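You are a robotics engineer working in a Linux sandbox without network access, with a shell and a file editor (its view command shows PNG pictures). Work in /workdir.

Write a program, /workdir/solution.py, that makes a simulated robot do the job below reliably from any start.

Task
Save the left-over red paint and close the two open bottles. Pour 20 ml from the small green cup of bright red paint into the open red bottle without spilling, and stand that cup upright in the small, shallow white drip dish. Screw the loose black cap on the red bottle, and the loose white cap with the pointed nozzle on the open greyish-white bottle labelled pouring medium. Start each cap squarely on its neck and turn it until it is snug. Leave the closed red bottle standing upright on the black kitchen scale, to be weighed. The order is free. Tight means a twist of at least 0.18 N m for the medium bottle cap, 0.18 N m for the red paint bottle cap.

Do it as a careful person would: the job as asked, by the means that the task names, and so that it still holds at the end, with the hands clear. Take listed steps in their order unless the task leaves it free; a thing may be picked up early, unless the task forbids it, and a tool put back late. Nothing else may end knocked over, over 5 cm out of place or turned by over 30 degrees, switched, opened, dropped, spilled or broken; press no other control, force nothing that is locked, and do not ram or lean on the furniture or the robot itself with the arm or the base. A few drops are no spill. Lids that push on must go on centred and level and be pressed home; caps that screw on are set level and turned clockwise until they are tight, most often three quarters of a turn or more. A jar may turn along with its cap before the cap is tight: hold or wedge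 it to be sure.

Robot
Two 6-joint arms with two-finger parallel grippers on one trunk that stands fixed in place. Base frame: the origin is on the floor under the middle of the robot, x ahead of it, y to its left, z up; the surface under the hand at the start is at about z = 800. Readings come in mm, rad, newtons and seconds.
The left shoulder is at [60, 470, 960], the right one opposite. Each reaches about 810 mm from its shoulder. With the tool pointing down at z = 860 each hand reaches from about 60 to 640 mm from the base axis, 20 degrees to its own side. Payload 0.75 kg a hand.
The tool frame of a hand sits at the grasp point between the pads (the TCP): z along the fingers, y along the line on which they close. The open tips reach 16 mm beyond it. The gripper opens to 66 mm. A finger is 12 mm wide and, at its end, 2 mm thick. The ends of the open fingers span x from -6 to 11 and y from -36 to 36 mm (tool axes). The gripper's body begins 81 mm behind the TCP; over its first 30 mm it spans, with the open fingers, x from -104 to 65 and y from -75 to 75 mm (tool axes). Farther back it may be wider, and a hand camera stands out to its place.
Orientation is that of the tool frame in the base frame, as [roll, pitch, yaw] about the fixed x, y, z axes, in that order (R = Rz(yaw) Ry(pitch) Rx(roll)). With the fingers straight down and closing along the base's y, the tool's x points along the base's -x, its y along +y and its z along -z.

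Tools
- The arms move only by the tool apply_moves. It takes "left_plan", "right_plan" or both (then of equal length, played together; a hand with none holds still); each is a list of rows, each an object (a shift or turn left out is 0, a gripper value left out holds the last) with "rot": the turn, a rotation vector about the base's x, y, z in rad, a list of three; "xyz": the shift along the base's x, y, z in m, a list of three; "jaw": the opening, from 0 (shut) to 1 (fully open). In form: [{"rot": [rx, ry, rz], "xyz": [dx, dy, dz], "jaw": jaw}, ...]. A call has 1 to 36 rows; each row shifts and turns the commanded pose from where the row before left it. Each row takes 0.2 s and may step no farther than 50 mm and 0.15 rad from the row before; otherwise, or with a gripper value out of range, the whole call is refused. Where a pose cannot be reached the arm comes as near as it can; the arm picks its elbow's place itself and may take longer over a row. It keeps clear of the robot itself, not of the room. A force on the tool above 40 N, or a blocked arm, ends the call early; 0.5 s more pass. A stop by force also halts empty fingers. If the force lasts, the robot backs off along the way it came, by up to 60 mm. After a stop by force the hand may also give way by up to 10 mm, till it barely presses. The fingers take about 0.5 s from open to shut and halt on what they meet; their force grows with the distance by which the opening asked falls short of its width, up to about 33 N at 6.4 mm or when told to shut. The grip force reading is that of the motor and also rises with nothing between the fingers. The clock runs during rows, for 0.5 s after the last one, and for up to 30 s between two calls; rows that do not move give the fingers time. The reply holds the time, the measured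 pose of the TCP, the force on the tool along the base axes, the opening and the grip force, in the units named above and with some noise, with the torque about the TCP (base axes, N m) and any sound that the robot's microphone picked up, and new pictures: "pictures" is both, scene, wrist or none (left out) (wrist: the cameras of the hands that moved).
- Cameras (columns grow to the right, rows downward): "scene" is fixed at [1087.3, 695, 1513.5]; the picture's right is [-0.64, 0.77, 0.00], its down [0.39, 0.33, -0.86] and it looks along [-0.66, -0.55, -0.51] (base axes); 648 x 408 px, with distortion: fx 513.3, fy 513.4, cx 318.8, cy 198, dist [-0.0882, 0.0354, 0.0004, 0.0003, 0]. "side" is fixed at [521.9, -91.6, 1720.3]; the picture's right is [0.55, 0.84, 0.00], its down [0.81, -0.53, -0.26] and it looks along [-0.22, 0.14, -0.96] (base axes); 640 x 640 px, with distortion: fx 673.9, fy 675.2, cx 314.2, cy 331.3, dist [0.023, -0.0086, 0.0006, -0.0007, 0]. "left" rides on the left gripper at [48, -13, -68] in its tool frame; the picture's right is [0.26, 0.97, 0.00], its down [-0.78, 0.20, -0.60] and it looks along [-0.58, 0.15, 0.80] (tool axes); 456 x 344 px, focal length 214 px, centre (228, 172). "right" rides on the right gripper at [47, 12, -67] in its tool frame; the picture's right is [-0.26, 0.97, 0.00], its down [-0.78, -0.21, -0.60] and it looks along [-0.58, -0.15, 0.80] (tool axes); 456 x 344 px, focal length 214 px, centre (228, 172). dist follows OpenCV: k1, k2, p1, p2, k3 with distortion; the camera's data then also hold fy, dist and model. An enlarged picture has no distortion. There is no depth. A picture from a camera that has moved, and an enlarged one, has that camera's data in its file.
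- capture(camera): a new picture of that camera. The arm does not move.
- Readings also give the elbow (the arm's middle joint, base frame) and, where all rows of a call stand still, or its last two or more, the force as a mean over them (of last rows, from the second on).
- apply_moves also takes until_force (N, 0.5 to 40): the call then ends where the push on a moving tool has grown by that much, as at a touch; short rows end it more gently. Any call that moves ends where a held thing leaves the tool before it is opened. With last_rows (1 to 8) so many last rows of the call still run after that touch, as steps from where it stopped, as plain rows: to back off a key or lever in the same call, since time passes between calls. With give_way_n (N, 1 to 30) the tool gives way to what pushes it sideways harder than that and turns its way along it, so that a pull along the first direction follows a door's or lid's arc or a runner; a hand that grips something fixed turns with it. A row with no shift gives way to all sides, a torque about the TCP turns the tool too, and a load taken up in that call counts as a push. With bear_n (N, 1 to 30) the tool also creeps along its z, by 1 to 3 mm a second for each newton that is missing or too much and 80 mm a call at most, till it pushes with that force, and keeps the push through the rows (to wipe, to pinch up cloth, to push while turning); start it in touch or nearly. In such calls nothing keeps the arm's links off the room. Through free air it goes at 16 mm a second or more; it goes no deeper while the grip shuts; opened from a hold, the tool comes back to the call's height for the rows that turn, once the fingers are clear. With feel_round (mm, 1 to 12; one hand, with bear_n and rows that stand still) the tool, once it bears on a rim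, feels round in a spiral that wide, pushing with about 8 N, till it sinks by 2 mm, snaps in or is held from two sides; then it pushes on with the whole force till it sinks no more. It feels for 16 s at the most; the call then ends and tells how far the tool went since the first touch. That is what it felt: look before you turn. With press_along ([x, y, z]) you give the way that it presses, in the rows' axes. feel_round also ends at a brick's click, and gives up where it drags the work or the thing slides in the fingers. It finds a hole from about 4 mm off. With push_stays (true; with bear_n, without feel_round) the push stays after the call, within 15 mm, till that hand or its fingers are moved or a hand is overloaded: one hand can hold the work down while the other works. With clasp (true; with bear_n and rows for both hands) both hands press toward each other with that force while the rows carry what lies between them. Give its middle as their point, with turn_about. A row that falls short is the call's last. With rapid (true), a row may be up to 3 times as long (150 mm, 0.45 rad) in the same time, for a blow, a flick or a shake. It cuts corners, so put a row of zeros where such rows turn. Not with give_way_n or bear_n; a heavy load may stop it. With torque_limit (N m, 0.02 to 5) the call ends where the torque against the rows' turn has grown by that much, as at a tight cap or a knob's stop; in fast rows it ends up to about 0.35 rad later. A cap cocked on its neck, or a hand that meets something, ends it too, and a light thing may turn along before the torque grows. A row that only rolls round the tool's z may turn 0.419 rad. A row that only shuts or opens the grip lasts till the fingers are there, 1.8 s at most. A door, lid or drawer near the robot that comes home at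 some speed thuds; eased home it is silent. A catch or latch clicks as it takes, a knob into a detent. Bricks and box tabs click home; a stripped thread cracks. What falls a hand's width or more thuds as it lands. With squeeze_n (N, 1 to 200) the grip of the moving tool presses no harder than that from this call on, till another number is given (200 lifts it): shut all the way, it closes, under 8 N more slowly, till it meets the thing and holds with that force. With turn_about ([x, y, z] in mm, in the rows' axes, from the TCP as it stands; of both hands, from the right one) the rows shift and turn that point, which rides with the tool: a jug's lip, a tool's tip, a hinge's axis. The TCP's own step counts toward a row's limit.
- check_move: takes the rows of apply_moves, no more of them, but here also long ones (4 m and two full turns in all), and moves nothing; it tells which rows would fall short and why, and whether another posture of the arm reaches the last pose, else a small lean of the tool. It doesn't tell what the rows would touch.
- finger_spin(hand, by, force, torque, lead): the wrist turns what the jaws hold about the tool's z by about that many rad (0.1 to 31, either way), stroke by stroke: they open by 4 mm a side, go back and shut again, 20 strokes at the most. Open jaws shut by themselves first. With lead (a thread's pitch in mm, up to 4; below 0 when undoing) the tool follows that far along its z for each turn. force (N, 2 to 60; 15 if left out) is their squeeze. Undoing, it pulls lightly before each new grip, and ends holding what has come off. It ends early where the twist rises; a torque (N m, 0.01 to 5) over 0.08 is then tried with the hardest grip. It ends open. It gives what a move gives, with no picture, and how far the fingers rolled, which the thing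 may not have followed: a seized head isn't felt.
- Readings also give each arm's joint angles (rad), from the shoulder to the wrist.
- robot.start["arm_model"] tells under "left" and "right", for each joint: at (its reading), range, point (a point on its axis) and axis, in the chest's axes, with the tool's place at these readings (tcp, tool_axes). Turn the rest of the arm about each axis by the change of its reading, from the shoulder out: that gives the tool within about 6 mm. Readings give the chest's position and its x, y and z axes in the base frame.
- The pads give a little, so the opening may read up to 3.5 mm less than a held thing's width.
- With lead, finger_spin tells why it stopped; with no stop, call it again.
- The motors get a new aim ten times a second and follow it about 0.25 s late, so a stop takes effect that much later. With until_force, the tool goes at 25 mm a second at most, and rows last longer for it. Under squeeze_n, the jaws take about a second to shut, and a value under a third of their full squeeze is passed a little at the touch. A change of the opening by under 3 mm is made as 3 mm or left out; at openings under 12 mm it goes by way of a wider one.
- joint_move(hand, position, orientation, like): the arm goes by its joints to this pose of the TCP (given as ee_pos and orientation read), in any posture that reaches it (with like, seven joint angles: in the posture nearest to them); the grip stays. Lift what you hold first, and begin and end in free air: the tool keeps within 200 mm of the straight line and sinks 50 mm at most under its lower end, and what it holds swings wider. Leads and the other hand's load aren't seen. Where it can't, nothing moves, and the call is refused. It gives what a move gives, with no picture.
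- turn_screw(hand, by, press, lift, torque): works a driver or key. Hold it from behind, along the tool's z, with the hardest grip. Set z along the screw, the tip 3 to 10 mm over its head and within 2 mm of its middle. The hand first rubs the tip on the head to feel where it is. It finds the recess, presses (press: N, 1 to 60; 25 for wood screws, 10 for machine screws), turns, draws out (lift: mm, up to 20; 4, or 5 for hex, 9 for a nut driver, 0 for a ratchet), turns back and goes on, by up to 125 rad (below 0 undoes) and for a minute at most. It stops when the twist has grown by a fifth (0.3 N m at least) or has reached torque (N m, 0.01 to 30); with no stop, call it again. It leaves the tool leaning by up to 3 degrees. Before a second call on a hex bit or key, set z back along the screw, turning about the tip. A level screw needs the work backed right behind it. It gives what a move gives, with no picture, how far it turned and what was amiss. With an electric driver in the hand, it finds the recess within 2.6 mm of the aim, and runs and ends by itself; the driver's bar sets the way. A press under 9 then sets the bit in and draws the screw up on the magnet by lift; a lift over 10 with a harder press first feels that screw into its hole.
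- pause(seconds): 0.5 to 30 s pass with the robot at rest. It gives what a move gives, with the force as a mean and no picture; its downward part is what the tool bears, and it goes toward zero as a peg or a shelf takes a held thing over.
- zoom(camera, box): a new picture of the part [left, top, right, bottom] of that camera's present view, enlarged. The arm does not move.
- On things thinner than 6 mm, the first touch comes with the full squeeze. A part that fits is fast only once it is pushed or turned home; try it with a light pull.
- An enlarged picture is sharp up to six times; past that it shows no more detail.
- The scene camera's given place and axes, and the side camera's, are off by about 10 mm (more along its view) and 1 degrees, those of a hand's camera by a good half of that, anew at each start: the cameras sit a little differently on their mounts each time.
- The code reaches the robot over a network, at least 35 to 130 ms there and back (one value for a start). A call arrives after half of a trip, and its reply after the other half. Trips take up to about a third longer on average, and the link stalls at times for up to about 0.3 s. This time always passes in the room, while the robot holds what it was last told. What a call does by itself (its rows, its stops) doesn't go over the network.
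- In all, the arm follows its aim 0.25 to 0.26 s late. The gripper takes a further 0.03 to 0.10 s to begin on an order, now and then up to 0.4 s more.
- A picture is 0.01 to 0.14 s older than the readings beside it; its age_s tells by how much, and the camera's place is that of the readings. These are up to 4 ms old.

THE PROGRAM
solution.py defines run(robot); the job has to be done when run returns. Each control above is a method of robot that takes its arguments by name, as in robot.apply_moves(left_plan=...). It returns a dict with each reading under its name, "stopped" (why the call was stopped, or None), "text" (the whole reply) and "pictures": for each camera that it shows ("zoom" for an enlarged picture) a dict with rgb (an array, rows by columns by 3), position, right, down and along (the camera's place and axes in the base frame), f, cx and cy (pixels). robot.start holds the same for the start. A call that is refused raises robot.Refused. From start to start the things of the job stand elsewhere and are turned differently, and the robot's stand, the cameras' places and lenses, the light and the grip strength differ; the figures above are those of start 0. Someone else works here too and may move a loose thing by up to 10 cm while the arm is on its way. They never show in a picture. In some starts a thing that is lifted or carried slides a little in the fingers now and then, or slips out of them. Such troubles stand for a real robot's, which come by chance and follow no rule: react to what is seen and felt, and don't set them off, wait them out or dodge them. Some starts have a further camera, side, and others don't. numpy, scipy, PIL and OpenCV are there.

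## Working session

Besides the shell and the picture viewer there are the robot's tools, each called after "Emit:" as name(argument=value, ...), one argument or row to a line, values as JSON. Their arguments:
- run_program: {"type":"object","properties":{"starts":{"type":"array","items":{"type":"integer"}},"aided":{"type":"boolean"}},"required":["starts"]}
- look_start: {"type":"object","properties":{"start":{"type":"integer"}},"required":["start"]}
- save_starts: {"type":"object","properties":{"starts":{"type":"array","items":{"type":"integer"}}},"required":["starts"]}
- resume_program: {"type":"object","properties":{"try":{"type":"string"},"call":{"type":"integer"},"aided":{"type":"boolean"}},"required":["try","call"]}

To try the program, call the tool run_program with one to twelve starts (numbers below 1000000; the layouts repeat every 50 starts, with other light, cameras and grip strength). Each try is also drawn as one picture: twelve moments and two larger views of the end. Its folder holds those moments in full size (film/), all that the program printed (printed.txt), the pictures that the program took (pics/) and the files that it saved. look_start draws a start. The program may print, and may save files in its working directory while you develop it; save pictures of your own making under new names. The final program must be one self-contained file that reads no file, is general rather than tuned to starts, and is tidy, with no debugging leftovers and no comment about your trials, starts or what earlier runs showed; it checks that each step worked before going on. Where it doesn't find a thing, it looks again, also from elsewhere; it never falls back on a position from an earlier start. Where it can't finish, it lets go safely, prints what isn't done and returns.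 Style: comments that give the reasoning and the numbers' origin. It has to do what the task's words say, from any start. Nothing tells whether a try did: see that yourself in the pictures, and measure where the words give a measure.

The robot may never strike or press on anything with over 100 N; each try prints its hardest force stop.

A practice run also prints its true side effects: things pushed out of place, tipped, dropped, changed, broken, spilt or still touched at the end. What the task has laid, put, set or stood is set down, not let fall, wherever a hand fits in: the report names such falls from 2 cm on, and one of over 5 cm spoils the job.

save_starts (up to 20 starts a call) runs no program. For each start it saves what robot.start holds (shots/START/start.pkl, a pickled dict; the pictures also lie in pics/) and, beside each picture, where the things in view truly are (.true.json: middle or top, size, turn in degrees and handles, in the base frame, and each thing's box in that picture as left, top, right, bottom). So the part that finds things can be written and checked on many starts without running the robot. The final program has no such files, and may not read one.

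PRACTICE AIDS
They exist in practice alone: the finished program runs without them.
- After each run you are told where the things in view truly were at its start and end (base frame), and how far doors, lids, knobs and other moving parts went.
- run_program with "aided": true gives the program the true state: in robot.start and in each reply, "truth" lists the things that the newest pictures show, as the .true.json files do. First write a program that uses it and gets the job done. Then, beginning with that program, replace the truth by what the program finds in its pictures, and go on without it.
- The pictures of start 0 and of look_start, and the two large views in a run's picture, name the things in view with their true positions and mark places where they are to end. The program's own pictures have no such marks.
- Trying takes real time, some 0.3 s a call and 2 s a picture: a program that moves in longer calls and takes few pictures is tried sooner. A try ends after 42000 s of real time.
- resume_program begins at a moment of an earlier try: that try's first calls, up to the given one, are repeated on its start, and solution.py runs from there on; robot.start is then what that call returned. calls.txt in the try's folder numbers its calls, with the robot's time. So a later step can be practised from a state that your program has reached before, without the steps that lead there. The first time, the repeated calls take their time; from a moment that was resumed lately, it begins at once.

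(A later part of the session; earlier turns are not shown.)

```bash
cd /workdir; cat dev/src/70_plan.py
```

```text
# ---------------------------------------------------------------- planning

# Things travel this high above what they stand on: more than the arm sags on its way, and so low
# that a thing which slips has no real fall.
HOVER = 20.0
AROUND = np.radians(np.arange(0, 360, 20))
TILTS = (0, 0.3, -0.3, 0.6, -0.6, 0.9, -0.9)
# In the tool's frame: where a thing's axis goes, a little toward the pads' middle, and the fingertips' corners.
PAD, TIPS = np.array([1, 0, 9.0]), np.array([[-3, 0, 16], [8.5, 0, 16]])
# The plate that the arms stand on ends at x = 170 and z = 830, and the robot keeps up to 10 mm off it.
PLATE_X, PLATE_Z = 180, 840
STROKE = 2.7  # the wrist rolls this far (rad) to either side of its middle; its stops are at 3.0

# A way to have a hand at a thing: the thing's pose, the tool's in the thing's frame, and the joint
# angles with the hand drawn back from it.
Stance = namedtuple("Stance", "cost arm pose grip joints")
# Where a bottle is capped (None: where it stands) and by which arms; fetch(pose) gives a stance at
# the cap that keeps clear of the bottle and its holder.
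WorkPlace = namedtuple("WorkPlace", "cost place holder turner fetch")


def by_cost(options):
    return sorted(filter(None, options), key=lambda option: option[0])


def cheapest(options):
    return next(iter(by_cost(options)), None)


def grip_pose(height, azimuth, tilt):
    """The tool's pose in a thing's frame: the pads on its axis, the fingers' lowest corner at that height."""
    R = tool_axes(azimuth, tilt)
    return Pose(UP * (height - ((TIPS - PAD) @ R[2]).min()) - R @ PAD, R)


def drawn_back(thing, grip):
    """The grip, moved back along the fingers till their tips are 20 mm above or beside the thing."""
    above = (thing.shape.height + 20 - grip.at(TIPS)[:, 2].min()) / max(-grip.axis[2], 0.01)
    beside = (thing.shape.radius + 32) / max(norm(grip.axis[:2]), 0.01)
    return grip.shifted(-grip.axis * max(40, min(above, beside)))


def strain(q):
    """A cost for a nearly straight elbow or wrist, a rolled forearm and a wrist near the end of its roll."""
    return (5 * max(0, STRETCHED - q[2]) + 3 * max(0, 0.4 - abs(q[4])) + 0.5 * abs(q[3])
            + 0.1 * abs(q[5]) + 2 * max(0, abs(q[5]) - 2.6))


def change(q, like):
    """A cost for turning the wrist's joints, and for bending the wrist over to the other side."""
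    return 0.15 * abs(q - like)[3:].sum() + 2 * (q[4] * like[4] < 0)


class Room:
    """What an arm must keep clear of: the table, the robot, the things (but for some) and more points."""

    def __init__(self, world, arm, but=(), more=()):
        self.arm, self.kin = arm, arm.kin
        # The least reach and room to spare (mm). Plans made before a grip keep more, as it will be a little off.
        self.slack, self.margin = (6, 5) if arm.load else (12, 8)
        arms = [other.posture.points() for other in world.eyes.arms.values() if other is not arm]
        things = [thing.pose.at(thing.shape.skin) for thing in world.others(*but)]
        self.cloud = np.concatenate([*things, *arms, *more, world.clutter()])

    def clearance(self, q, gap, load=None, grip=None):
        posture = Posture(self.kin, q, gap)
        x, _, z = posture.tool.at(Posture.SKIN).T
        least = np.min(np.r_[z - TABLE_Z, np.maximum(x - PLATE_X, z - PLATE_Z), np.min(posture.distances(self.cloud))])
        if load:
            least = min(least, -load.shape.depth((grip * posture.tool.inverse()).at(self.cloud)).max())
        return least

    def inward(self, pose):
        return -heading(bearing(pose.p - self.kin.shoulder))

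    def stance(self, thing, pose, grip):
        """Rates a grip on a thing at a pose, with the ways in and up; None if it won't do."""
        tool, back = pose * grip, pose * drawn_back(thing, grip)
        poses = [back, tool.shifted((back.p - tool.p) / 2), tool, tool.shifted(UP * (HOVER + 10))]
        path = self.kin.trace(poses, slack=self.slack)
        if path is None or Posture(self.kin, path[2], OPEN).distances(pose.at(thing.shape.skin))[1].min() < 8:
            return None
        clear = min(self.clearance(q, OPEN) for q in path)
        if clear < self.margin:
            return None
        cost = strain(path[2]) + 0.6 * norm(grip.axis[:2]) + 4 * max(0, 1 - clear / 30) ** 2
        return Stance(cost, self.arm, pose, grip, path[0])

    def grips(self, thing, pose, tilts=TILTS, height=None):
        """All stances at a standing thing, the best first. The cup's wall is only parallel across its
        spout, and up to half a radian on from there, away from the deeper of its two dents."""
        azimuths = (bearing(pose.R.T @ (pose.p - self.kin.shoulder)) + AROUND if thing.round
                    else np.add.outer([0, np.pi], [0, -0.25, -0.5]).ravel())
        return by_cost(self.stance(thing, pose, grip_pose(height or thing.grip, azimuth, tilt))
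                       for azimuth, tilt in product(azimuths, tilts))

    def puts(self, thing, grip, like, place, yaws=AROUND):
        """All stances that stand a gripped thing at a place, coming from joint angles like; the best first."""
        stances = filter(None, (self.stance(thing, Pose(place, rot_z(yaw)), grip) for yaw in yaws))
        return by_cost(stance._replace(cost=stance.cost + change(stance.joints, like)) for stance in stances)

    def route(self, goal):
        """Joint angles by which the empty hand swings to a goal: straight, or rising at either end."""
        def raised(q):
            tool = self.kin.forward(q)
            for up, back in ((80, 0), (0, 70), (80, 70), (170, 0), (170, 70), (170, 140), (260, 70), (260, 160)):
                yield self.kin.inverse(tool.shifted(UP * up + self.inward(tool) * back), q)

        def clear(a, b):
            steps = int(abs(b - a) @ [25, 25, 20, 8, 10, 6]) + 2  # about every 20 mm
            return min(min(self.clearance(q, gap), self.kin.forward(q).p[2] - TABLE_Z - 20)
                       for q in np.linspace(a, b, steps))
        start, gap = self.arm.joints, self.arm.gap
        wanted = min(25, clear(start, start) - 3, clear(goal, goal) - 3)
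        ends = [[(q, clear(end, q)) for q in [end, *raised(end)] if q is not None] for end in (start, goal)]
        best = min(5, wanted - 1), None
        for (a, out), (b, into) in sorted(product(*ends), key=lambda o: norm(o[0][0] - start) + norm(o[1][0] - goal)):
            least = min(out, into) if min(out, into) <= best[0] else min(out, into, clear(a, b))
            if least > best[0]:
                best = least, [q for q in (a, b) if q is not start and q is not goal] + [goal]
                if least >= wanted:
                    break
        if best[1] is None:
            raise Trouble(f"the {self.arm.name} hand has no free way")
        return best[1]

    def carry(self, thing, grip, start, like, goal):
        """Tool poses by which a gripped thing goes upright and as low as it can, from the tool's pose
        start with joint angles like these, to its own pose goal; or None."""
        def clear(path):
            return min(self.clearance(q, OPEN - 12, thing, grip) for q in path)

        def raised(pose, top):
            """Near the end of its reach the arm can only rise by drawing in."""
            poses = [pose.shifted(UP * (top - pose.p[2]) + self.inward(pose) * back) for back in (0, 40, 80, 120)]
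            return next((pose for pose in poses if self.kin.inverse(pose, like, 5) is not None), poses[0])
        goal = goal * grip
        first, last = self.kin.inverse(start, like), self.kin.inverse(goal, like)
        if first is None or last is None:
            return None
        aside, wanted = np.cross(UP, heading(bearing(goal.p - start.p))), min(20, clear([first, last]) - 3)
        best = min(3, wanted - 1), None
        for lift, detour in sorted(product((0, 30, 60, 110, 170), (0, 50, -50, 100, -100, 150, -150)),
                                   key=lambda way: way[0] + 0.4 * abs(way[1])):
            up, over = (raised(end, max(start.p[2], goal.p[2]) + lift) for end in (start, goal))
            middle = self.arm.between(up, over, 0.5).shifted(aside * detour)
            # Where the short way round would cross the wrist's stop, the thing is turned the long way.
            halfway = self.kin.inverse(middle, like)
            round_about = halfway is None or abs(halfway[5] - (first[5] + last[5]) / 2) > np.pi / 2
            by_way = [Pose(middle.p, rot_z(np.pi * round_about) @ middle.R)] if detour or round_about else []
            corners = [start, up, *by_way, over, goal]
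            legs, path = [(a, b) for a, b in zip(corners, corners[1:]) if norm(b.minus(a)) > 0.01], [first]
            for a, b in legs:
                leg = path and self.arm.straight(a, b, 75, path[-1])
                path = leg and path + leg
            if path and clear(path) > best[0]:
                best = clear(path), [b for _, b in legs]
                if best[0] > wanted:
                    break
        return best[1]

    def delivery(self, thing, grip, start, like, place, yaws=AROUND):
        """The best stance for standing a gripped thing at a place that also has a way to it; or None."""
        for stance in self.puts(thing, grip, like, place, yaws)[:4]:
            if self.carry(thing, grip, start, like, stance.pose.shifted(UP * HOVER)) is not None:
                return stance
        return None


class Pouring:
    """How the cup is held to the bottle. Tipped toward its spout, the paint creeps out at the dents
    beside it; so it goes over the round side of the rim."""

    LIP = np.array([-27.9, 0, 53.6])
    # What the cup holds (ml) up to its lip at a tilt (degrees): its cone's volume, less 13 % for the wall.
    TILT = np.array([20, 28, 36, 40, 44, 48, 52, 56, 60, 64, 68, 72, 76, 80, 84])
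    HOLDS = 0.87 * np.array([75.6, 67, 57.5, 52.2, 46.4, 39.9, 33.3, 27, 21.3, 16.1, 11.5, 7.6, 4.2, 1.6, 0])

    def __init__(self, bottle, azimuth):
        self.bottle, self.azimuth = bottle, azimuth

    def cup(self, degrees):
        """The cup's pose at a tilt. The paint clings to the wall and drops some 10 mm behind the lip,
        so the lip goes 8 mm past the mouth's middle, as low as leaves the wall 4 mm off the neck.
        Nearly upright, the cup can't get that far and keeps back."""
        shape, tilt = self.bottle.shape, np.radians(degrees)
        cos, sin = np.cos(tilt + 0.096), np.sin(tilt + 0.096)  # of the wall, which flares by 5 in 52
        gap = 4 + 4 * max(0, 1 - tilt / 0.5)
        radii, below = shape.radii[-18:, 0], shape.height - shape.heights[-18:]
        high = np.clip((gap + (radii[-2] + 8) * cos) / sin, 8, 28)
        across = min(8, (((high + below) * sin - gap) / max(cos, 0.01) - radii).min())
        R = rot_z(self.azimuth) @ rot_y(tilt) @ rot_z(np.pi)
        lip = self.bottle.pose.at(UP * shape.height) + heading(self.azimuth) * across + UP * high
        return Pose(lip - R @ self.LIP, R)

    def ready(self):
        """Where the cup arrives and leaves: a little back from the bottle."""
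        return self.cup(0).shifted(UP * 10 - heading(self.azimuth) * 20)

    def tilt_for(self, degrees, ml):
        """The tilt at which ml more have run out than at the given one."""
        return np.interp(ml - np.interp(degrees, self.TILT, self.HOLDS), -self.HOLDS, self.TILT)


class Planner:
    """Chooses hands, grips and places."""

    def __init__(self, world):
        self.world = world
        self.scale, self.cup, self.red, self.dish = map(world.things.get, ("scale", "cup", "red bottle", "dish"))
        # The strip beside the scale, as far as the things stand, is free table; its edge is 4 cm farther out.
        y = [thing.pose.p[1] for thing in world.others()]
        self.strip = self.scale.pose.p[0] + np.arange(-105, 100, 20), np.arange(min(y) - 20, max(y), 20)

    def free_arms(self):
        return [arm for arm in self.world.eyes.arms.values() if not arm.load]

    def spots(self, thing):
        """Free places for a thing on the strip; near and roomy ones first."""
        return self.free(thing, np.array([(x, y, TABLE_Z) for x, y in product(*self.strip)]), thing.pose.p, 20)

    def free(self, thing, places, near, margin):
        """Those of the places that leave a margin (mm) round the thing, by their nearness and room."""
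        cloud = Room(self.world, thing.carrier or self.free_arms()[0], [thing]).cloud
        cloud = cloud[cloud[:, 2] < TABLE_Z + 250]
        room = norm(places[:, None, :2] - cloud[:, :2]).min(1) - thing.shape.radius
        order = np.argsort(norm(places - near) + 3 * np.maximum(0, 3 * margin - room))
        return [place for place in places[order[room[order] > margin]] if self.world.on_surface(place)[2] == TABLE_Z]

    def transfer(self, thing, pose, place, yaws=AROUND):
        """The best stance in which to take a thing at a pose, so as to stand it at a place."""
        options = []
        for arm in self.free_arms():
            room, costs = Room(self.world, arm, [thing]), [np.inf]
            for pick in room.grips(thing, pose):
                puts = pick.cost < min(costs) and room.puts(thing, pick.grip, pick.joints, place, yaws)
                if puts:
                    costs.append(pick.cost + puts[0].cost)
                    options.append((costs[-1], room, pick))
        for cost, room, pick in by_cost(options)[:6]:
            if room.delivery(thing, pick.grip, pose.shifted(UP * HOVER) * pick.grip, pick.joints, place, yaws):
                return pick._replace(cost=cost)
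        return None

    def stopover(self, thing, plan):
        """A place on the table, and a choice of turns, to which a thing can be brought and from which
        plan(pose) has a way, also if it ends up a little off; or None."""
        options = []
        for place in self.spots(thing)[::3][:20]:
            for yaw in [bearing(thing.pose.R[:, 0])] if thing.round else AROUND[::3]:
                onward = plan(Pose(place, rot_z(yaw)))
                yaws = AROUND if thing.round else [yaw]
                there = onward and self.transfer(thing, thing.pose, place, yaws)
                if there:
                    options.append((onward.cost + there.cost, place, yaws))
            if len(options) > 3:
                break
        return cheapest(options)[1:] if options else None

    def out_of_the_way(self, thing):
        """The bottle that stands nearest to a thing, and a place well away from it; or None."""
        bottles = [(norm(other.pose.p - thing.pose.p), other) for other in self.world.others(thing)
                   if other.shape.height > 100 and not other.carrier]
        if bottles and cheapest(bottles)[0] < 200:
            bottle = cheapest(bottles)[1]
            for place in [place for place in self.spots(bottle) if norm(place - thing.pose.p) > 200][:30:3]:
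                if self.transfer(bottle, bottle.pose, place):
                    return bottle, place
        return None

    def pouring(self, room, grip, start, like):
        """For a grip on the cup, the best direction to pour in: (cost, pouring, joint angles), or None."""
        options = []
        for azimuth in AROUND:
            pouring = Pouring(self.red, azimuth)
            cups = [pouring.ready()] + [pouring.cup(degrees) for degrees in range(0, 85, 12)]
            path = room.kin.trace([cup * grip for cup in cups], slack=room.slack + 5)
            clear = min(room.clearance(q, 50) for q in path) if path else 0
            if clear > room.margin + 1:
                cost = (max(strain(q) for q in path[3:]) + 0.3 * abs(np.diff(path, axis=0))[:, 3].sum()
                        + change(path[0], like) + 3 * max(0, 1 - clear / 20) ** 2 + 2 * (path[0][4] * path[-1][4] < 0))
                options.append((cost, pouring, path))
        return next((option for option in by_cost(options)[:3]
                     if room.carry(self.cup, grip, start, like, option[1].ready()) is not None), None)

    def pour_grip(self, pose):
        """The best stance at the cup for pouring; better if it also reaches the dish."""
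        options = []
        for arm in self.free_arms():
            room = Room(self.world, arm, [self.cup])
            for pick in room.grips(self.cup, pose):
                if options and pick.cost > cheapest(options).cost:
                    break
                pour = self.pouring(room, pick.grip, pose.shifted(UP * HOVER) * pick.grip, pick.joints)
                if pour:
                    puts = room.puts(self.cup, pick.grip, pour[2][0], self.dish.pose.p)
                    options.append(pick._replace(cost=pick.cost + pour[0] + min([4] + [put.cost for put in puts])))
        return cheapest(options)

    def lookouts(self, arm, pourer, path):
        """Joint angles at which a hand's camera sees the scale's display while the other pours, each
        from another direction than those before, since a lamp may be mirrored in it."""
        postures = [Posture(pourer.kin, q, 50) for q in path]
        room = Room(self.world, arm, more=[posture.points() for posture in postures])
        corners = self.scale.pose.at(DISPLAY + np.array(list(product((-16, 16), (-36, 0, 36), [0]))))
        middle, lens, tried = corners.mean(0), self.world.eyes.lens[arm.name], []
        for distance, z, swing, tilt in product((200, 260, 320, 380), (1050, 1120), (0, 0.35, -0.35), (0.3, 0.6, 0.9)):
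            azimuth = bearing(middle - arm.kin.shoulder) + swing
            place = middle - heading(azimuth) * distance + UP * (z - middle[2])
            q = arm.kin.inverse(Pose(place, tool_axes(azimuth, tilt)), slack=15)
            if q is None or strain(q) > 1 or room.clearance(q, OPEN) < 50:
                continue
            lens.pose = arm.kin.forward(q) * arm.cal.seat()
            eye, screens = lens.pose.p, postures + [Posture(arm.kin, q, 60), *self.world.others(self.scale, self.cup)]
            if (lens.inside(lens.pixels(corners), 25).all() and all(unit(eye - middle) @ old < 0.97 for old in tried)
                    and not any(screen.hides(corners, eye).any() for screen in screens)):
                tried.append(unit(eye - middle))
                yield q

    def side_hold(self, arm, bottle, pose):
        """A grip on the bottle's body from the side: nearly level, so that the other hand can turn
        above it, and so high that the camera clears the table."""
        return cheapest(Room(self.world, arm, [bottle]).grips(bottle, pose, [1.48], 76))

    def cap_grip(self, arm, cap, but, more, pose):
        """A cap is turned about the tool's axis, so it has to be taken from straight above."""
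        return cheapest(Room(self.world, arm, [cap, *but], more).grips(cap, pose, [0]))

    @staticmethod
    def on_neck(arm, cap, foot):
        """The upright tool's pose on a cap with its foot there, the wrist wound back for a full stroke."""
        return Pose(foot + UP * grip_pose(cap.grip, 0, 0).p[2], tool_axes(bearing(foot - arm.kin.shoulder), 0, -STROKE))

    def work_places(self, bottle, cap):
        """For either way of sharing the work, the best place at which one hand can hold the bottle while
        the other turns the cap; best where the bottle stands, and where the cap can be fetched as it lies."""
        best, arms = [], self.free_arms()
        places = [bottle.pose.p] * int(bottle.pose.p[2] < TABLE_Z + 5) + self.spots(bottle)
        for holder, turner in (arms, arms[::-1]):
            around, options = Room(self.world, turner, [bottle, cap]), []
            for place in places:
                pose = Pose(place, bottle.pose.R)
                top = self.on_neck(turner, cap, pose.at(UP * bottle.shape.height))
                path = turner.kin.trace([top.shifted(UP * (cap.shape.height + 5)), top.shifted(UP * -14)], slack=8)
                hold = path and len(options) < 30 and self.side_hold(holder, bottle, pose)
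                if not hold or min(around.clearance(path[1] + turner.roll(angle), 50) for angle in range(6)) < 20:
                    continue
                holding = Posture(holder.kin, holder.kin.inverse(pose * hold.grip, hold.joints), 60)
                fetch = partial(self.cap_grip, turner, cap, [bottle], [pose.at(bottle.shape.skin), holding.points()])
                pick, moved = cap.pose and fetch(cap.pose), norm(place - bottle.pose.p)
                cost = hold.cost + strain(path[0]) + (pick.cost if pick else 4) + moved / 300 + 2 * (moved > 0)
                options.append(WorkPlace(cost, place if moved else None, holder, turner, fetch))
            # A bottle that can't get there in one move goes by way of another place.
            best.append(next((work for work in by_cost(options)[:6]
                              if work.place is None or self.transfer(bottle, bottle.pose, work.place)),
                             options and cheapest(options)._replace(cost=cheapest(options).cost + 3)))
        if not any(best):
            raise Trouble(f"there is no room to work on the {bottle.name}")
        return by_cost(best)
```

```bash
cd /workdir; cat dev/src/40_link.py dev/src/50_shape.py dev/src/55_things.py
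```

```text
# ---------------------------------------------------------------- the robot and its cameras

def survey_joints(arm):
    """Postures high above everything, looking at the table from different sides so that each joint's
    offset shows. They are given for the left hand (place, tilt, roll) and mirrored for the right."""
    for (x, y, z), tilt, roll in [((330, 250, 1070), -0.35, 0.0), ((360, 90, 1070), 0.0, 1.3),
                                  ((540, 130, 1080), 0.6, -2.5), ((400, 30, 1100), 0.9, -2.7)]:
        place = np.array([x, y * arm.kin.side, z])
        yield arm.kin.inverse(Pose(place, tool_axes(bearing(place - arm.kin.shoulder), tilt, roll * arm.kin.side)))


class Link:
    """The robot's controls, with the newest readings kept."""

    def __init__(self, robot):
        self.robot, self.readings = robot, dict(robot.start)

    def call(self, control, **arguments):
        reply = getattr(self.robot, control)(**arguments)
        self.readings.update(reply)
        return reply


class Eyes:
    """Pictures with true camera poses, all in one frame that agrees with the arms."""

    def __init__(self, link, arms):
        self.link, self.arms = link, arms
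        pictures = link.robot.start["pictures"]
        self.lens = {name: View(picture) for name, picture in pictures.items()}
        self.fixed = {name: self.lens[name].pose for name in ("side", "scene") if name in pictures}
        # The brightest large areas in each camera's picture are the table's pale cloth and paper.
        self.white = {name: np.percentile(view.rgb.mean(2), 85) for name, view in self.lens.items()}
        self.table, self.ready = None, False

    def camera_pose(self, name):
        return self.fixed[name] if name in self.fixed else self.arms[name].cal.camera(self.arms[name].read_joints())

    def take(self, name, box=None):
        if box is None:
            view = View(self.link.call("capture", camera=name)["pictures"][name])
        else:
            view = View(self.link.call("zoom", camera=name, box=[int(round(b)) for b in box])["pictures"]["zoom"])
        view.name, view.postures = name, [arm.posture for arm in self.arms.values()]
        view.white = self.white[name]
        if name in self.fixed:
            view.pose = self.fixed[name]
        else:
            arm = self.arms[name]
            view.joints = arm.read_joints(view.pose * arm.cal.mount.inverse())
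            view.pose = arm.cal.camera(view.joints)
        return view

    def close_up(self, name, point, radius):
        """An enlarged picture of the ball of that radius about a point, or None if out of view."""
        lens = self.lens[name]
        lens.pose = self.camera_pose(name)
        depth = (point - lens.pose.p) @ lens.pose.axis
        middle = lens.pixels(point)
        if depth < 20 or not lens.inside(middle):
            return None
        # Past six times an enlargement shows nothing more.
        half = np.clip(lens.f * radius / depth / lens.size.min(), 1 / 12, 0.5) * lens.size
        middle = np.clip(middle, half, lens.size - half)
        return self.take(name, np.r_[middle - half, middle + half])

    def quarters(self, name):
        w, h = self.lens[name].size / 2
        return [self.take(name, (x, y, x + w, y + h)) for x in (0, w) for y in (0, h)]

    def look(self, arm):
        """A hand's picture; where it shows enough of the table, it also improves the calibration."""
        arm.cal.local = np.zeros(6)
        view = self.take(arm.name)
        fit = self.table.locate(view, NARROW) or self.table.locate(view, WIDE)
        if fit:
            arm.cal.anchor(view, fit.normal)
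            view.pose = arm.cal.camera(view.joints)
        return view

    def overview(self):
        return [view for name in self.fixed for view in self.quarters(name)]

    def survey(self):
        """Maps the table from a fixed camera, then finds that camera's true pose and both arms'
        errors together, from hand pictures in different postures."""
        source, views = next(iter(self.fixed)), []
        for arm in self.arms.values():
            arm.reset(arm.parking)
        tiles = self.quarters(source)
        for name, arm in self.arms.items():
            for q in survey_joints(arm):
                arm.swing(q)
                views.append(self.take(name))
            arm.swing(arm.parking)
        self.table = TableMap(tiles)
        for search in (ROUGH, WIDE):
            self.fixed[source] = self.adjust(views, search, self.lens[source].pose)
            for tile in tiles:
                tile.pose = self.fixed[source]
            self.table = TableMap(tiles)
        for view in views:
            view.pose = self.arms[view.name].cal.camera(view.joints)
            if self.table.locate(view, NARROW):
                self.table.add(view)
        for name in list(self.fixed)[1:]:
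            view = self.take(name)
            if self.table.locate(view, WIDE):
                self.fixed[name] = view.pose
                tiles += self.quarters(name)
            else:
                del self.fixed[name]
        self.ready = True
        return tiles + views

    def adjust(self, views, search, given):
        """Calibrates both arms from their pictures, and returns the pose of the map's camera that
        fits these and its given pose best."""
        sightings = {name: [] for name in self.arms}
        for view in views:
            view.pose = self.arms[view.name].cal.camera(view.joints)
            fit = self.table.locate(view, search)
            if fit:
                sightings[view.name].append((view, fit))
        if min(map(len, sightings.values())) < 2:
            raise Trouble("a hand's camera doesn't recognise the table")
        left, right = self.arms["left"].cal, self.arms["right"].cal
        off, spread = self.table.source.minus(given), np.repeat([12, 0.017], 3)  # as stated for the fixed cameras

        def misfit(x):
            return np.r_[left.misfit(x[:16], sightings["left"], x[32:]),
                         right.misfit(x[16:32], sightings["right"], x[32:]), (off + x[32:]) / spread]
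        x = least_squares(misfit, np.r_[left.x, right.x, np.zeros(6)],
                          x_scale=np.r_[left.SPREAD, right.SPREAD, spread], max_nfev=20).x
        left.x, right.x = x[:16], x[16:32]
        return self.table.source.plus(x[32:])


# ---------------------------------------------------------------- shapes and their outlines

class Shape:
    """A thing about an upright axis, with its origin in the middle of its foot. The profile lists
    (radius, height) from the foot up; a radius may be a list for equal steps round the axis.
    Creases are the indices of those corners that show as a line also when seen face on."""

    ANGLES = np.arange(72) * 2 * np.pi / 72

    def __init__(self, profile, creases):
        self.profile, self.creases = profile, creases
        corners = [(np.interp(self.ANGLES, np.arange(np.size(r)) * 2 * np.pi / np.size(r), np.atleast_1d(r),
                              period=2 * np.pi), z) for r, z in profile]
        rings, self.crease = [corners[0]], [0 in creases]
        for k, ((r0, z0), (r1, z1)) in enumerate(zip(corners, corners[1:]), 1):
            parts = int(abs(z1 - z0) / 2.5) + 1
            rings += [(r0 + t * (r1 - r0), z0 + t * (z1 - z0)) for t in np.arange(1, parts + 1) / parts]
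            self.crease += [False] * (parts - 1) + [k in creases]
        self.radii, self.heights = np.array([r for r, _ in rings]), np.array([z for _, z in rings], float)
        self.mesh = np.stack([self.radii * np.cos(self.ANGLES), self.radii * np.sin(self.ANGLES),
                              self.heights[:, None] + 0 * self.radii], -1)
        self.height, self.radius = self.heights.max(), self.radii.max()
        # Points on the wall and across the top, some 12 mm apart, for keeping clear of it.
        rings = self.mesh[:, ::max(1, int(140 / self.radius))]
        lid = rings[-1] * np.array([[k, k, 1] for k in (0.25, 0.5, 0.75)])[:, None]
        self.skin = np.r_[rings[:-2:3], rings[-2:], lid].reshape(-1, 3)

    def topped(self, cap, level):
        """This shape with a cap on it, whose foot is at that level."""
        below = [(r, z) for r, z in self.profile if z < level]
        below.append((np.interp(level, self.heights, self.radii[:, 0]), level))
        return Shape(below + [(r, z + level) for r, z in cap.profile], [k + len(below) for k in cap.creases])

    def depth(self, points):
        """How far points lie inside the side wall (below 0: outside); far out above or below."""
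        z = points[..., 2]
        ring = np.interp(z, self.heights, np.arange(len(self.heights)))
        column = np.round(np.arctan2(points[..., 1], points[..., 0]) / self.ANGLES[1]).astype(int) % 72
        low = np.minimum(ring.astype(int), len(self.heights) - 2)
        radius = self.radii[low, column] + (ring - low) * (self.radii[low + 1, column] - self.radii[low, column])
        return np.minimum(radius - norm(points[..., :2]), np.minimum(z, self.height - z))

    def outline(self, eye):
        """The pieces of line that an eye at that place sees: their middles and their vectors."""
        around, along = np.roll(self.mesh, -1, 1) - self.mesh, np.diff(self.mesh, axis=0)
        facing = (np.cross(around[:-1] + around[1:], along) * (eye - self.mesh[:-1])).sum(-1) > 0
        below = np.r_[np.full((1, 72), eye[2] < 0), facing]
        above = np.r_[facing, np.full((1, 72), eye[2] > self.height)]
        level = (below != above) | (below | above) & np.array(self.crease)[:, None]
        upright = (facing != np.roll(facing, 1, 1)) & (along[..., 2] > 0)
        points = np.r_[(self.mesh + around / 2)[level], (self.mesh[:-1] + along / 2)[upright]]
        vectors = np.r_[around[level], along[upright]]
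        seen = ~self.hides(points, eye)
        return points[seen], vectors[seen]

    def hides(self, points, eye):
        """Whether it is in the way from points to an eye; tried where the rays cross the ball about it."""
        rays, radius = unit(eye - points), np.hypot(self.height / 2, self.radius)
        first = np.maximum(((UP * self.height / 2 - points) * rays).sum(-1) - radius, 0)
        steps = first + np.linspace(0, 1, 40)[1:, None] ** 1.5 * 2 * radius
        return ((self.depth(points + steps[..., None] * rays) > 0.5) & (steps < norm(eye - points))).any(0)


def edge_strengths(view, points, vectors, offsets, grain):
    """How strong an edge the picture has across each piece of line, at offsets (mm) from it: from
    0 to 1, and about a half for a step of 6 %. Also gives the directions of those offsets."""
    across = unit(np.cross(vectors, points - view.pose.p))
    scale = view.f / np.median((points - view.pose.p) @ view.pose.axis)  # pixels a mm
    blur = max(0.6 * grain * scale, 0.7)
    tones = np.log(cv2.GaussianBlur(view.rgb.astype(np.float32), None, blur) + 20)
    pixels = view.pixels(points[:, None] + offsets[:, None] * across[:, None])
    slope = np.gradient(sample(tones, pixels), offsets, axis=1)
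    step = 2.5 * blur / scale * norm(slope) / np.sqrt(3)
    # Only the crests count, or the broad flanks of a strong edge would outweigh a faint one.
    crest = step / np.maximum(maximum_filter1d(step, 7, axis=1), 1e-6)
    return step / (step + 0.06) * crest ** 2 * view.inside(pixels), across


def fit_outline(shape, pose, views, spread, hidden):
    """Shifts and turns a shape, by up to twice the spread along and about its own axes, till its
    outline lies on the pictures' edges. hidden(points, view) tells what other things cover.
    Returns the pose and the mean strength of the edges under the outline."""
    guess, spread = pose, np.array(spread, float)
    free = spread > 0
    lever = np.repeat([1, max(shape.radius, shape.height / 2)], 3)
    reach = 2 * spread
    for _ in range(8):
        grain = max((reach * lever).max() / 10, 0.2)
        offsets = np.arange(-30, 31) * grain / 2
        strengths, moves, weights = [], [], []
        for view in views:
            points, vectors = shape.outline(pose.inverse().at(view.pose.p))
            placed = pose.at(points)
            keep = ~hidden(placed, view)
            if keep.sum() < 10:
                continue
            strength, across = edge_strengths(view, placed[keep], vectors[keep] @ pose.R.T, offsets, grain)
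            across = across @ pose.R
            strengths.append(strength)
            moves.append(np.c_[across, np.cross(points[keep], across)][:, free])
            weights.append(norm(np.cross(vectors[keep] @ pose.R.T, unit(placed[keep] - view.pose.p))))
        if not strengths:
            return guess, 0.0
        strengths, moves, weights = map(np.concatenate, (strengths, moves, weights))
        weights /= weights.sum()
        rows = np.arange(len(moves))
        off = (guess.inverse() * pose).minus(Pose([0, 0, 0]))[free]

        def score(x):
            at = np.clip(x @ moves.T / (grain / 2) + 30, 0, 59.999)
            low = at.astype(int)
            fits = (strengths[rows, low] * (low + 1 - at) + strengths[rows, low + 1] * (at - low)) @ weights
            return fits - 0.003 * (((x + off) / spread[free]) ** 2).sum(-1), fits
        best, random = np.zeros(free.sum()), np.random.default_rng(0)
        for width in (1, 0.3, 0.1, 0.03):
            tries = np.r_[[best], best + width * reach[free] * random.uniform(-1, 1, (250 * free.sum(), free.sum()))]
            best = tries[score(tries)[0].argmax()]
        x = np.zeros(6)
        x[free] = best
        pose = pose * Pose(x[:3], turn(x[3:]))
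        if grain <= 0.2:
            break
        reach = reach / 2.5
    return pose, score(best)[1]


def bottle_shape(radius, shoulder, neck, collar, height):
    """A round shoulder leads from the body to the neck, whose wall is 1.5 mm thick."""
    arc = np.linspace(0, 1.25, 5)
    dome = zip(radius - (radius - neck) * (1 - np.cos(arc)) / (1 - np.cos(arc[-1])),
               shoulder + (collar - shoulder) * np.sin(arc) / np.sin(arc[-1]))
    return Shape([(radius - 2, 0), (radius, 3), *dome, (neck, height), (neck - 1.5, height)], [7, 8])


def cup_shape():
    """A paper cone with a pinched spout along x and a rolled rim 2 mm thick."""
    rim = np.array([33.8, 32.1, 29.9, 27.6, 25.5, 24.7, 25.5, 26.3, 26.7, 26.9, 27.0, 27.1,
                    27.1, 27.1, 27.2, 27.2, 27.1, 27.0, 26.9, 26.8, 26.7, 26.6, 26.5, 26.4,
                    26.1, 25.4, 24.5, 23.3, 22.0, 20.4, 18.7, 18.7, 20.7, 23.0, 26.3, 30.6])
    wall = [(22.1 + 5 * z / 52 + (rim - 26.7) * (z / 52) ** 1.3, z) for z in (0, 13, 26, 39, 52)]
    return Shape(wall + [(rim + 2.1, 52.6), (rim + 2.1, 53.4), (rim, 53.6)], [6, 7])


def slab_shape(length, width, corner, height):
    """A plate with rounded corners on a recessed foot, its length along x."""
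    arc = np.linspace(0, np.pi / 2, 30)
    x, y = length / 2 - corner * (1 - np.cos(arc)), width / 2 - corner * (1 - np.sin(arc))
    x = np.r_[np.full(30, x[0]), x, np.linspace(x[-1], 0, 30)]
    y = np.r_[np.linspace(0, y[0], 30), y, np.full(30, y[-1])]
    radii = np.interp(np.arccos(abs(np.cos(Shape.ANGLES))), np.arctan2(y, x), np.hypot(x, y))
    return Shape([(radii - 14, 0), (radii, height - 4), (radii, height)], [2])


class Thing:
    """Something on the table: its shape, the kinds of colour that it shows, how high above its foot
    the fingertips go to grip it and with what force (N), and its pose once that is known."""

    def __init__(self, name, shape, tones, grip=None, squeeze=None):
        self.name, self.shape, self.tones, self.grip, self.squeeze = name, shape, tones, grip, squeeze
        self.rest, self.home = None, None  # its pose when standing, and where the robot first took it from
        # The arm that holds it, its pose in that tool's frame and the opening with which it was gripped.
        self.carrier, self.held, self.width = None, None, None
        self.joined = False  # a cap that is on its bottle

    @property
    def pose(self):
        return self.carrier.pose * self.held if self.carrier else self.rest

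    @pose.setter
    def pose(self, pose):
        if self.carrier:
            self.held = self.carrier.pose.inverse() * pose
        else:
            self.rest = pose

    @property
    def round(self):
        return np.ptp(self.shape.radii, axis=1).max() < 0.1

    @property
    def upright(self):
        """To within twice what the pictures can tell."""
        return self.pose.axis[2] > np.cos(0.08)

    def put_on(self, cap, level):
        """Makes a cap part of this bottle, its foot at that level. A neck that served as a grip is
        covered then, and the cap serves instead."""
        if self.grip > level - 5:
            self.grip = level + cap.grip
        self.shape = self.shape.topped(cap.shape, level)
        cap.rest, cap.carrier, cap.joined = None, None, True

    def hides(self, points, eye):
        local = self.pose.inverse()
        return self.shape.hides(local.at(points), local.at(eye))


DISH_FLOOR = 4.0  # how far the cup stands above the table in the dish


def job_things():
    """The most striking come first. All sizes were measured on calibrated close-ups, in mm. The red
    bottle is taken as far below its shoulder as the hand allows, where a slide can't lose it. The
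    medium's body leaves only 3 mm a side between the open fingers, so it is taken by the neck;
    the paper cup is taken as lightly as will carry it."""
    return [
        Thing("scale", slab_shape(220, 170, 22, 18), ["dark"]),
        Thing("red bottle", bottle_shape(26.4, 117, 14.85, 138, 149.4), ["red", "dark"], 84, 28),
        Thing("cup", cup_shape(), ["red", "green"], 17, 8),
        Thing("black cap", Shape([(17.9, 0), (17.9, 15.4), (17.4, 15.9)], [2]), ["dark", "red"], 4, 15),
        Thing("medium bottle", bottle_shape(30.0, 121, 15.6, 144, 160), ["pale"], 146.5, 25),
        Thing("white cap", Shape([(18.7, 0), (18.7, 14.8), (18.1, 15.4), (7.7, 15.4), (4.2, 28.4), (2.4, 47.6)],
                                 [2, 3, 5]), ["pale"], 4, 15),
        Thing("dish", Shape([(26.6, 0), (27.7, 11), (26.4, 11)], [1]), ["pale"]),
    ]
```

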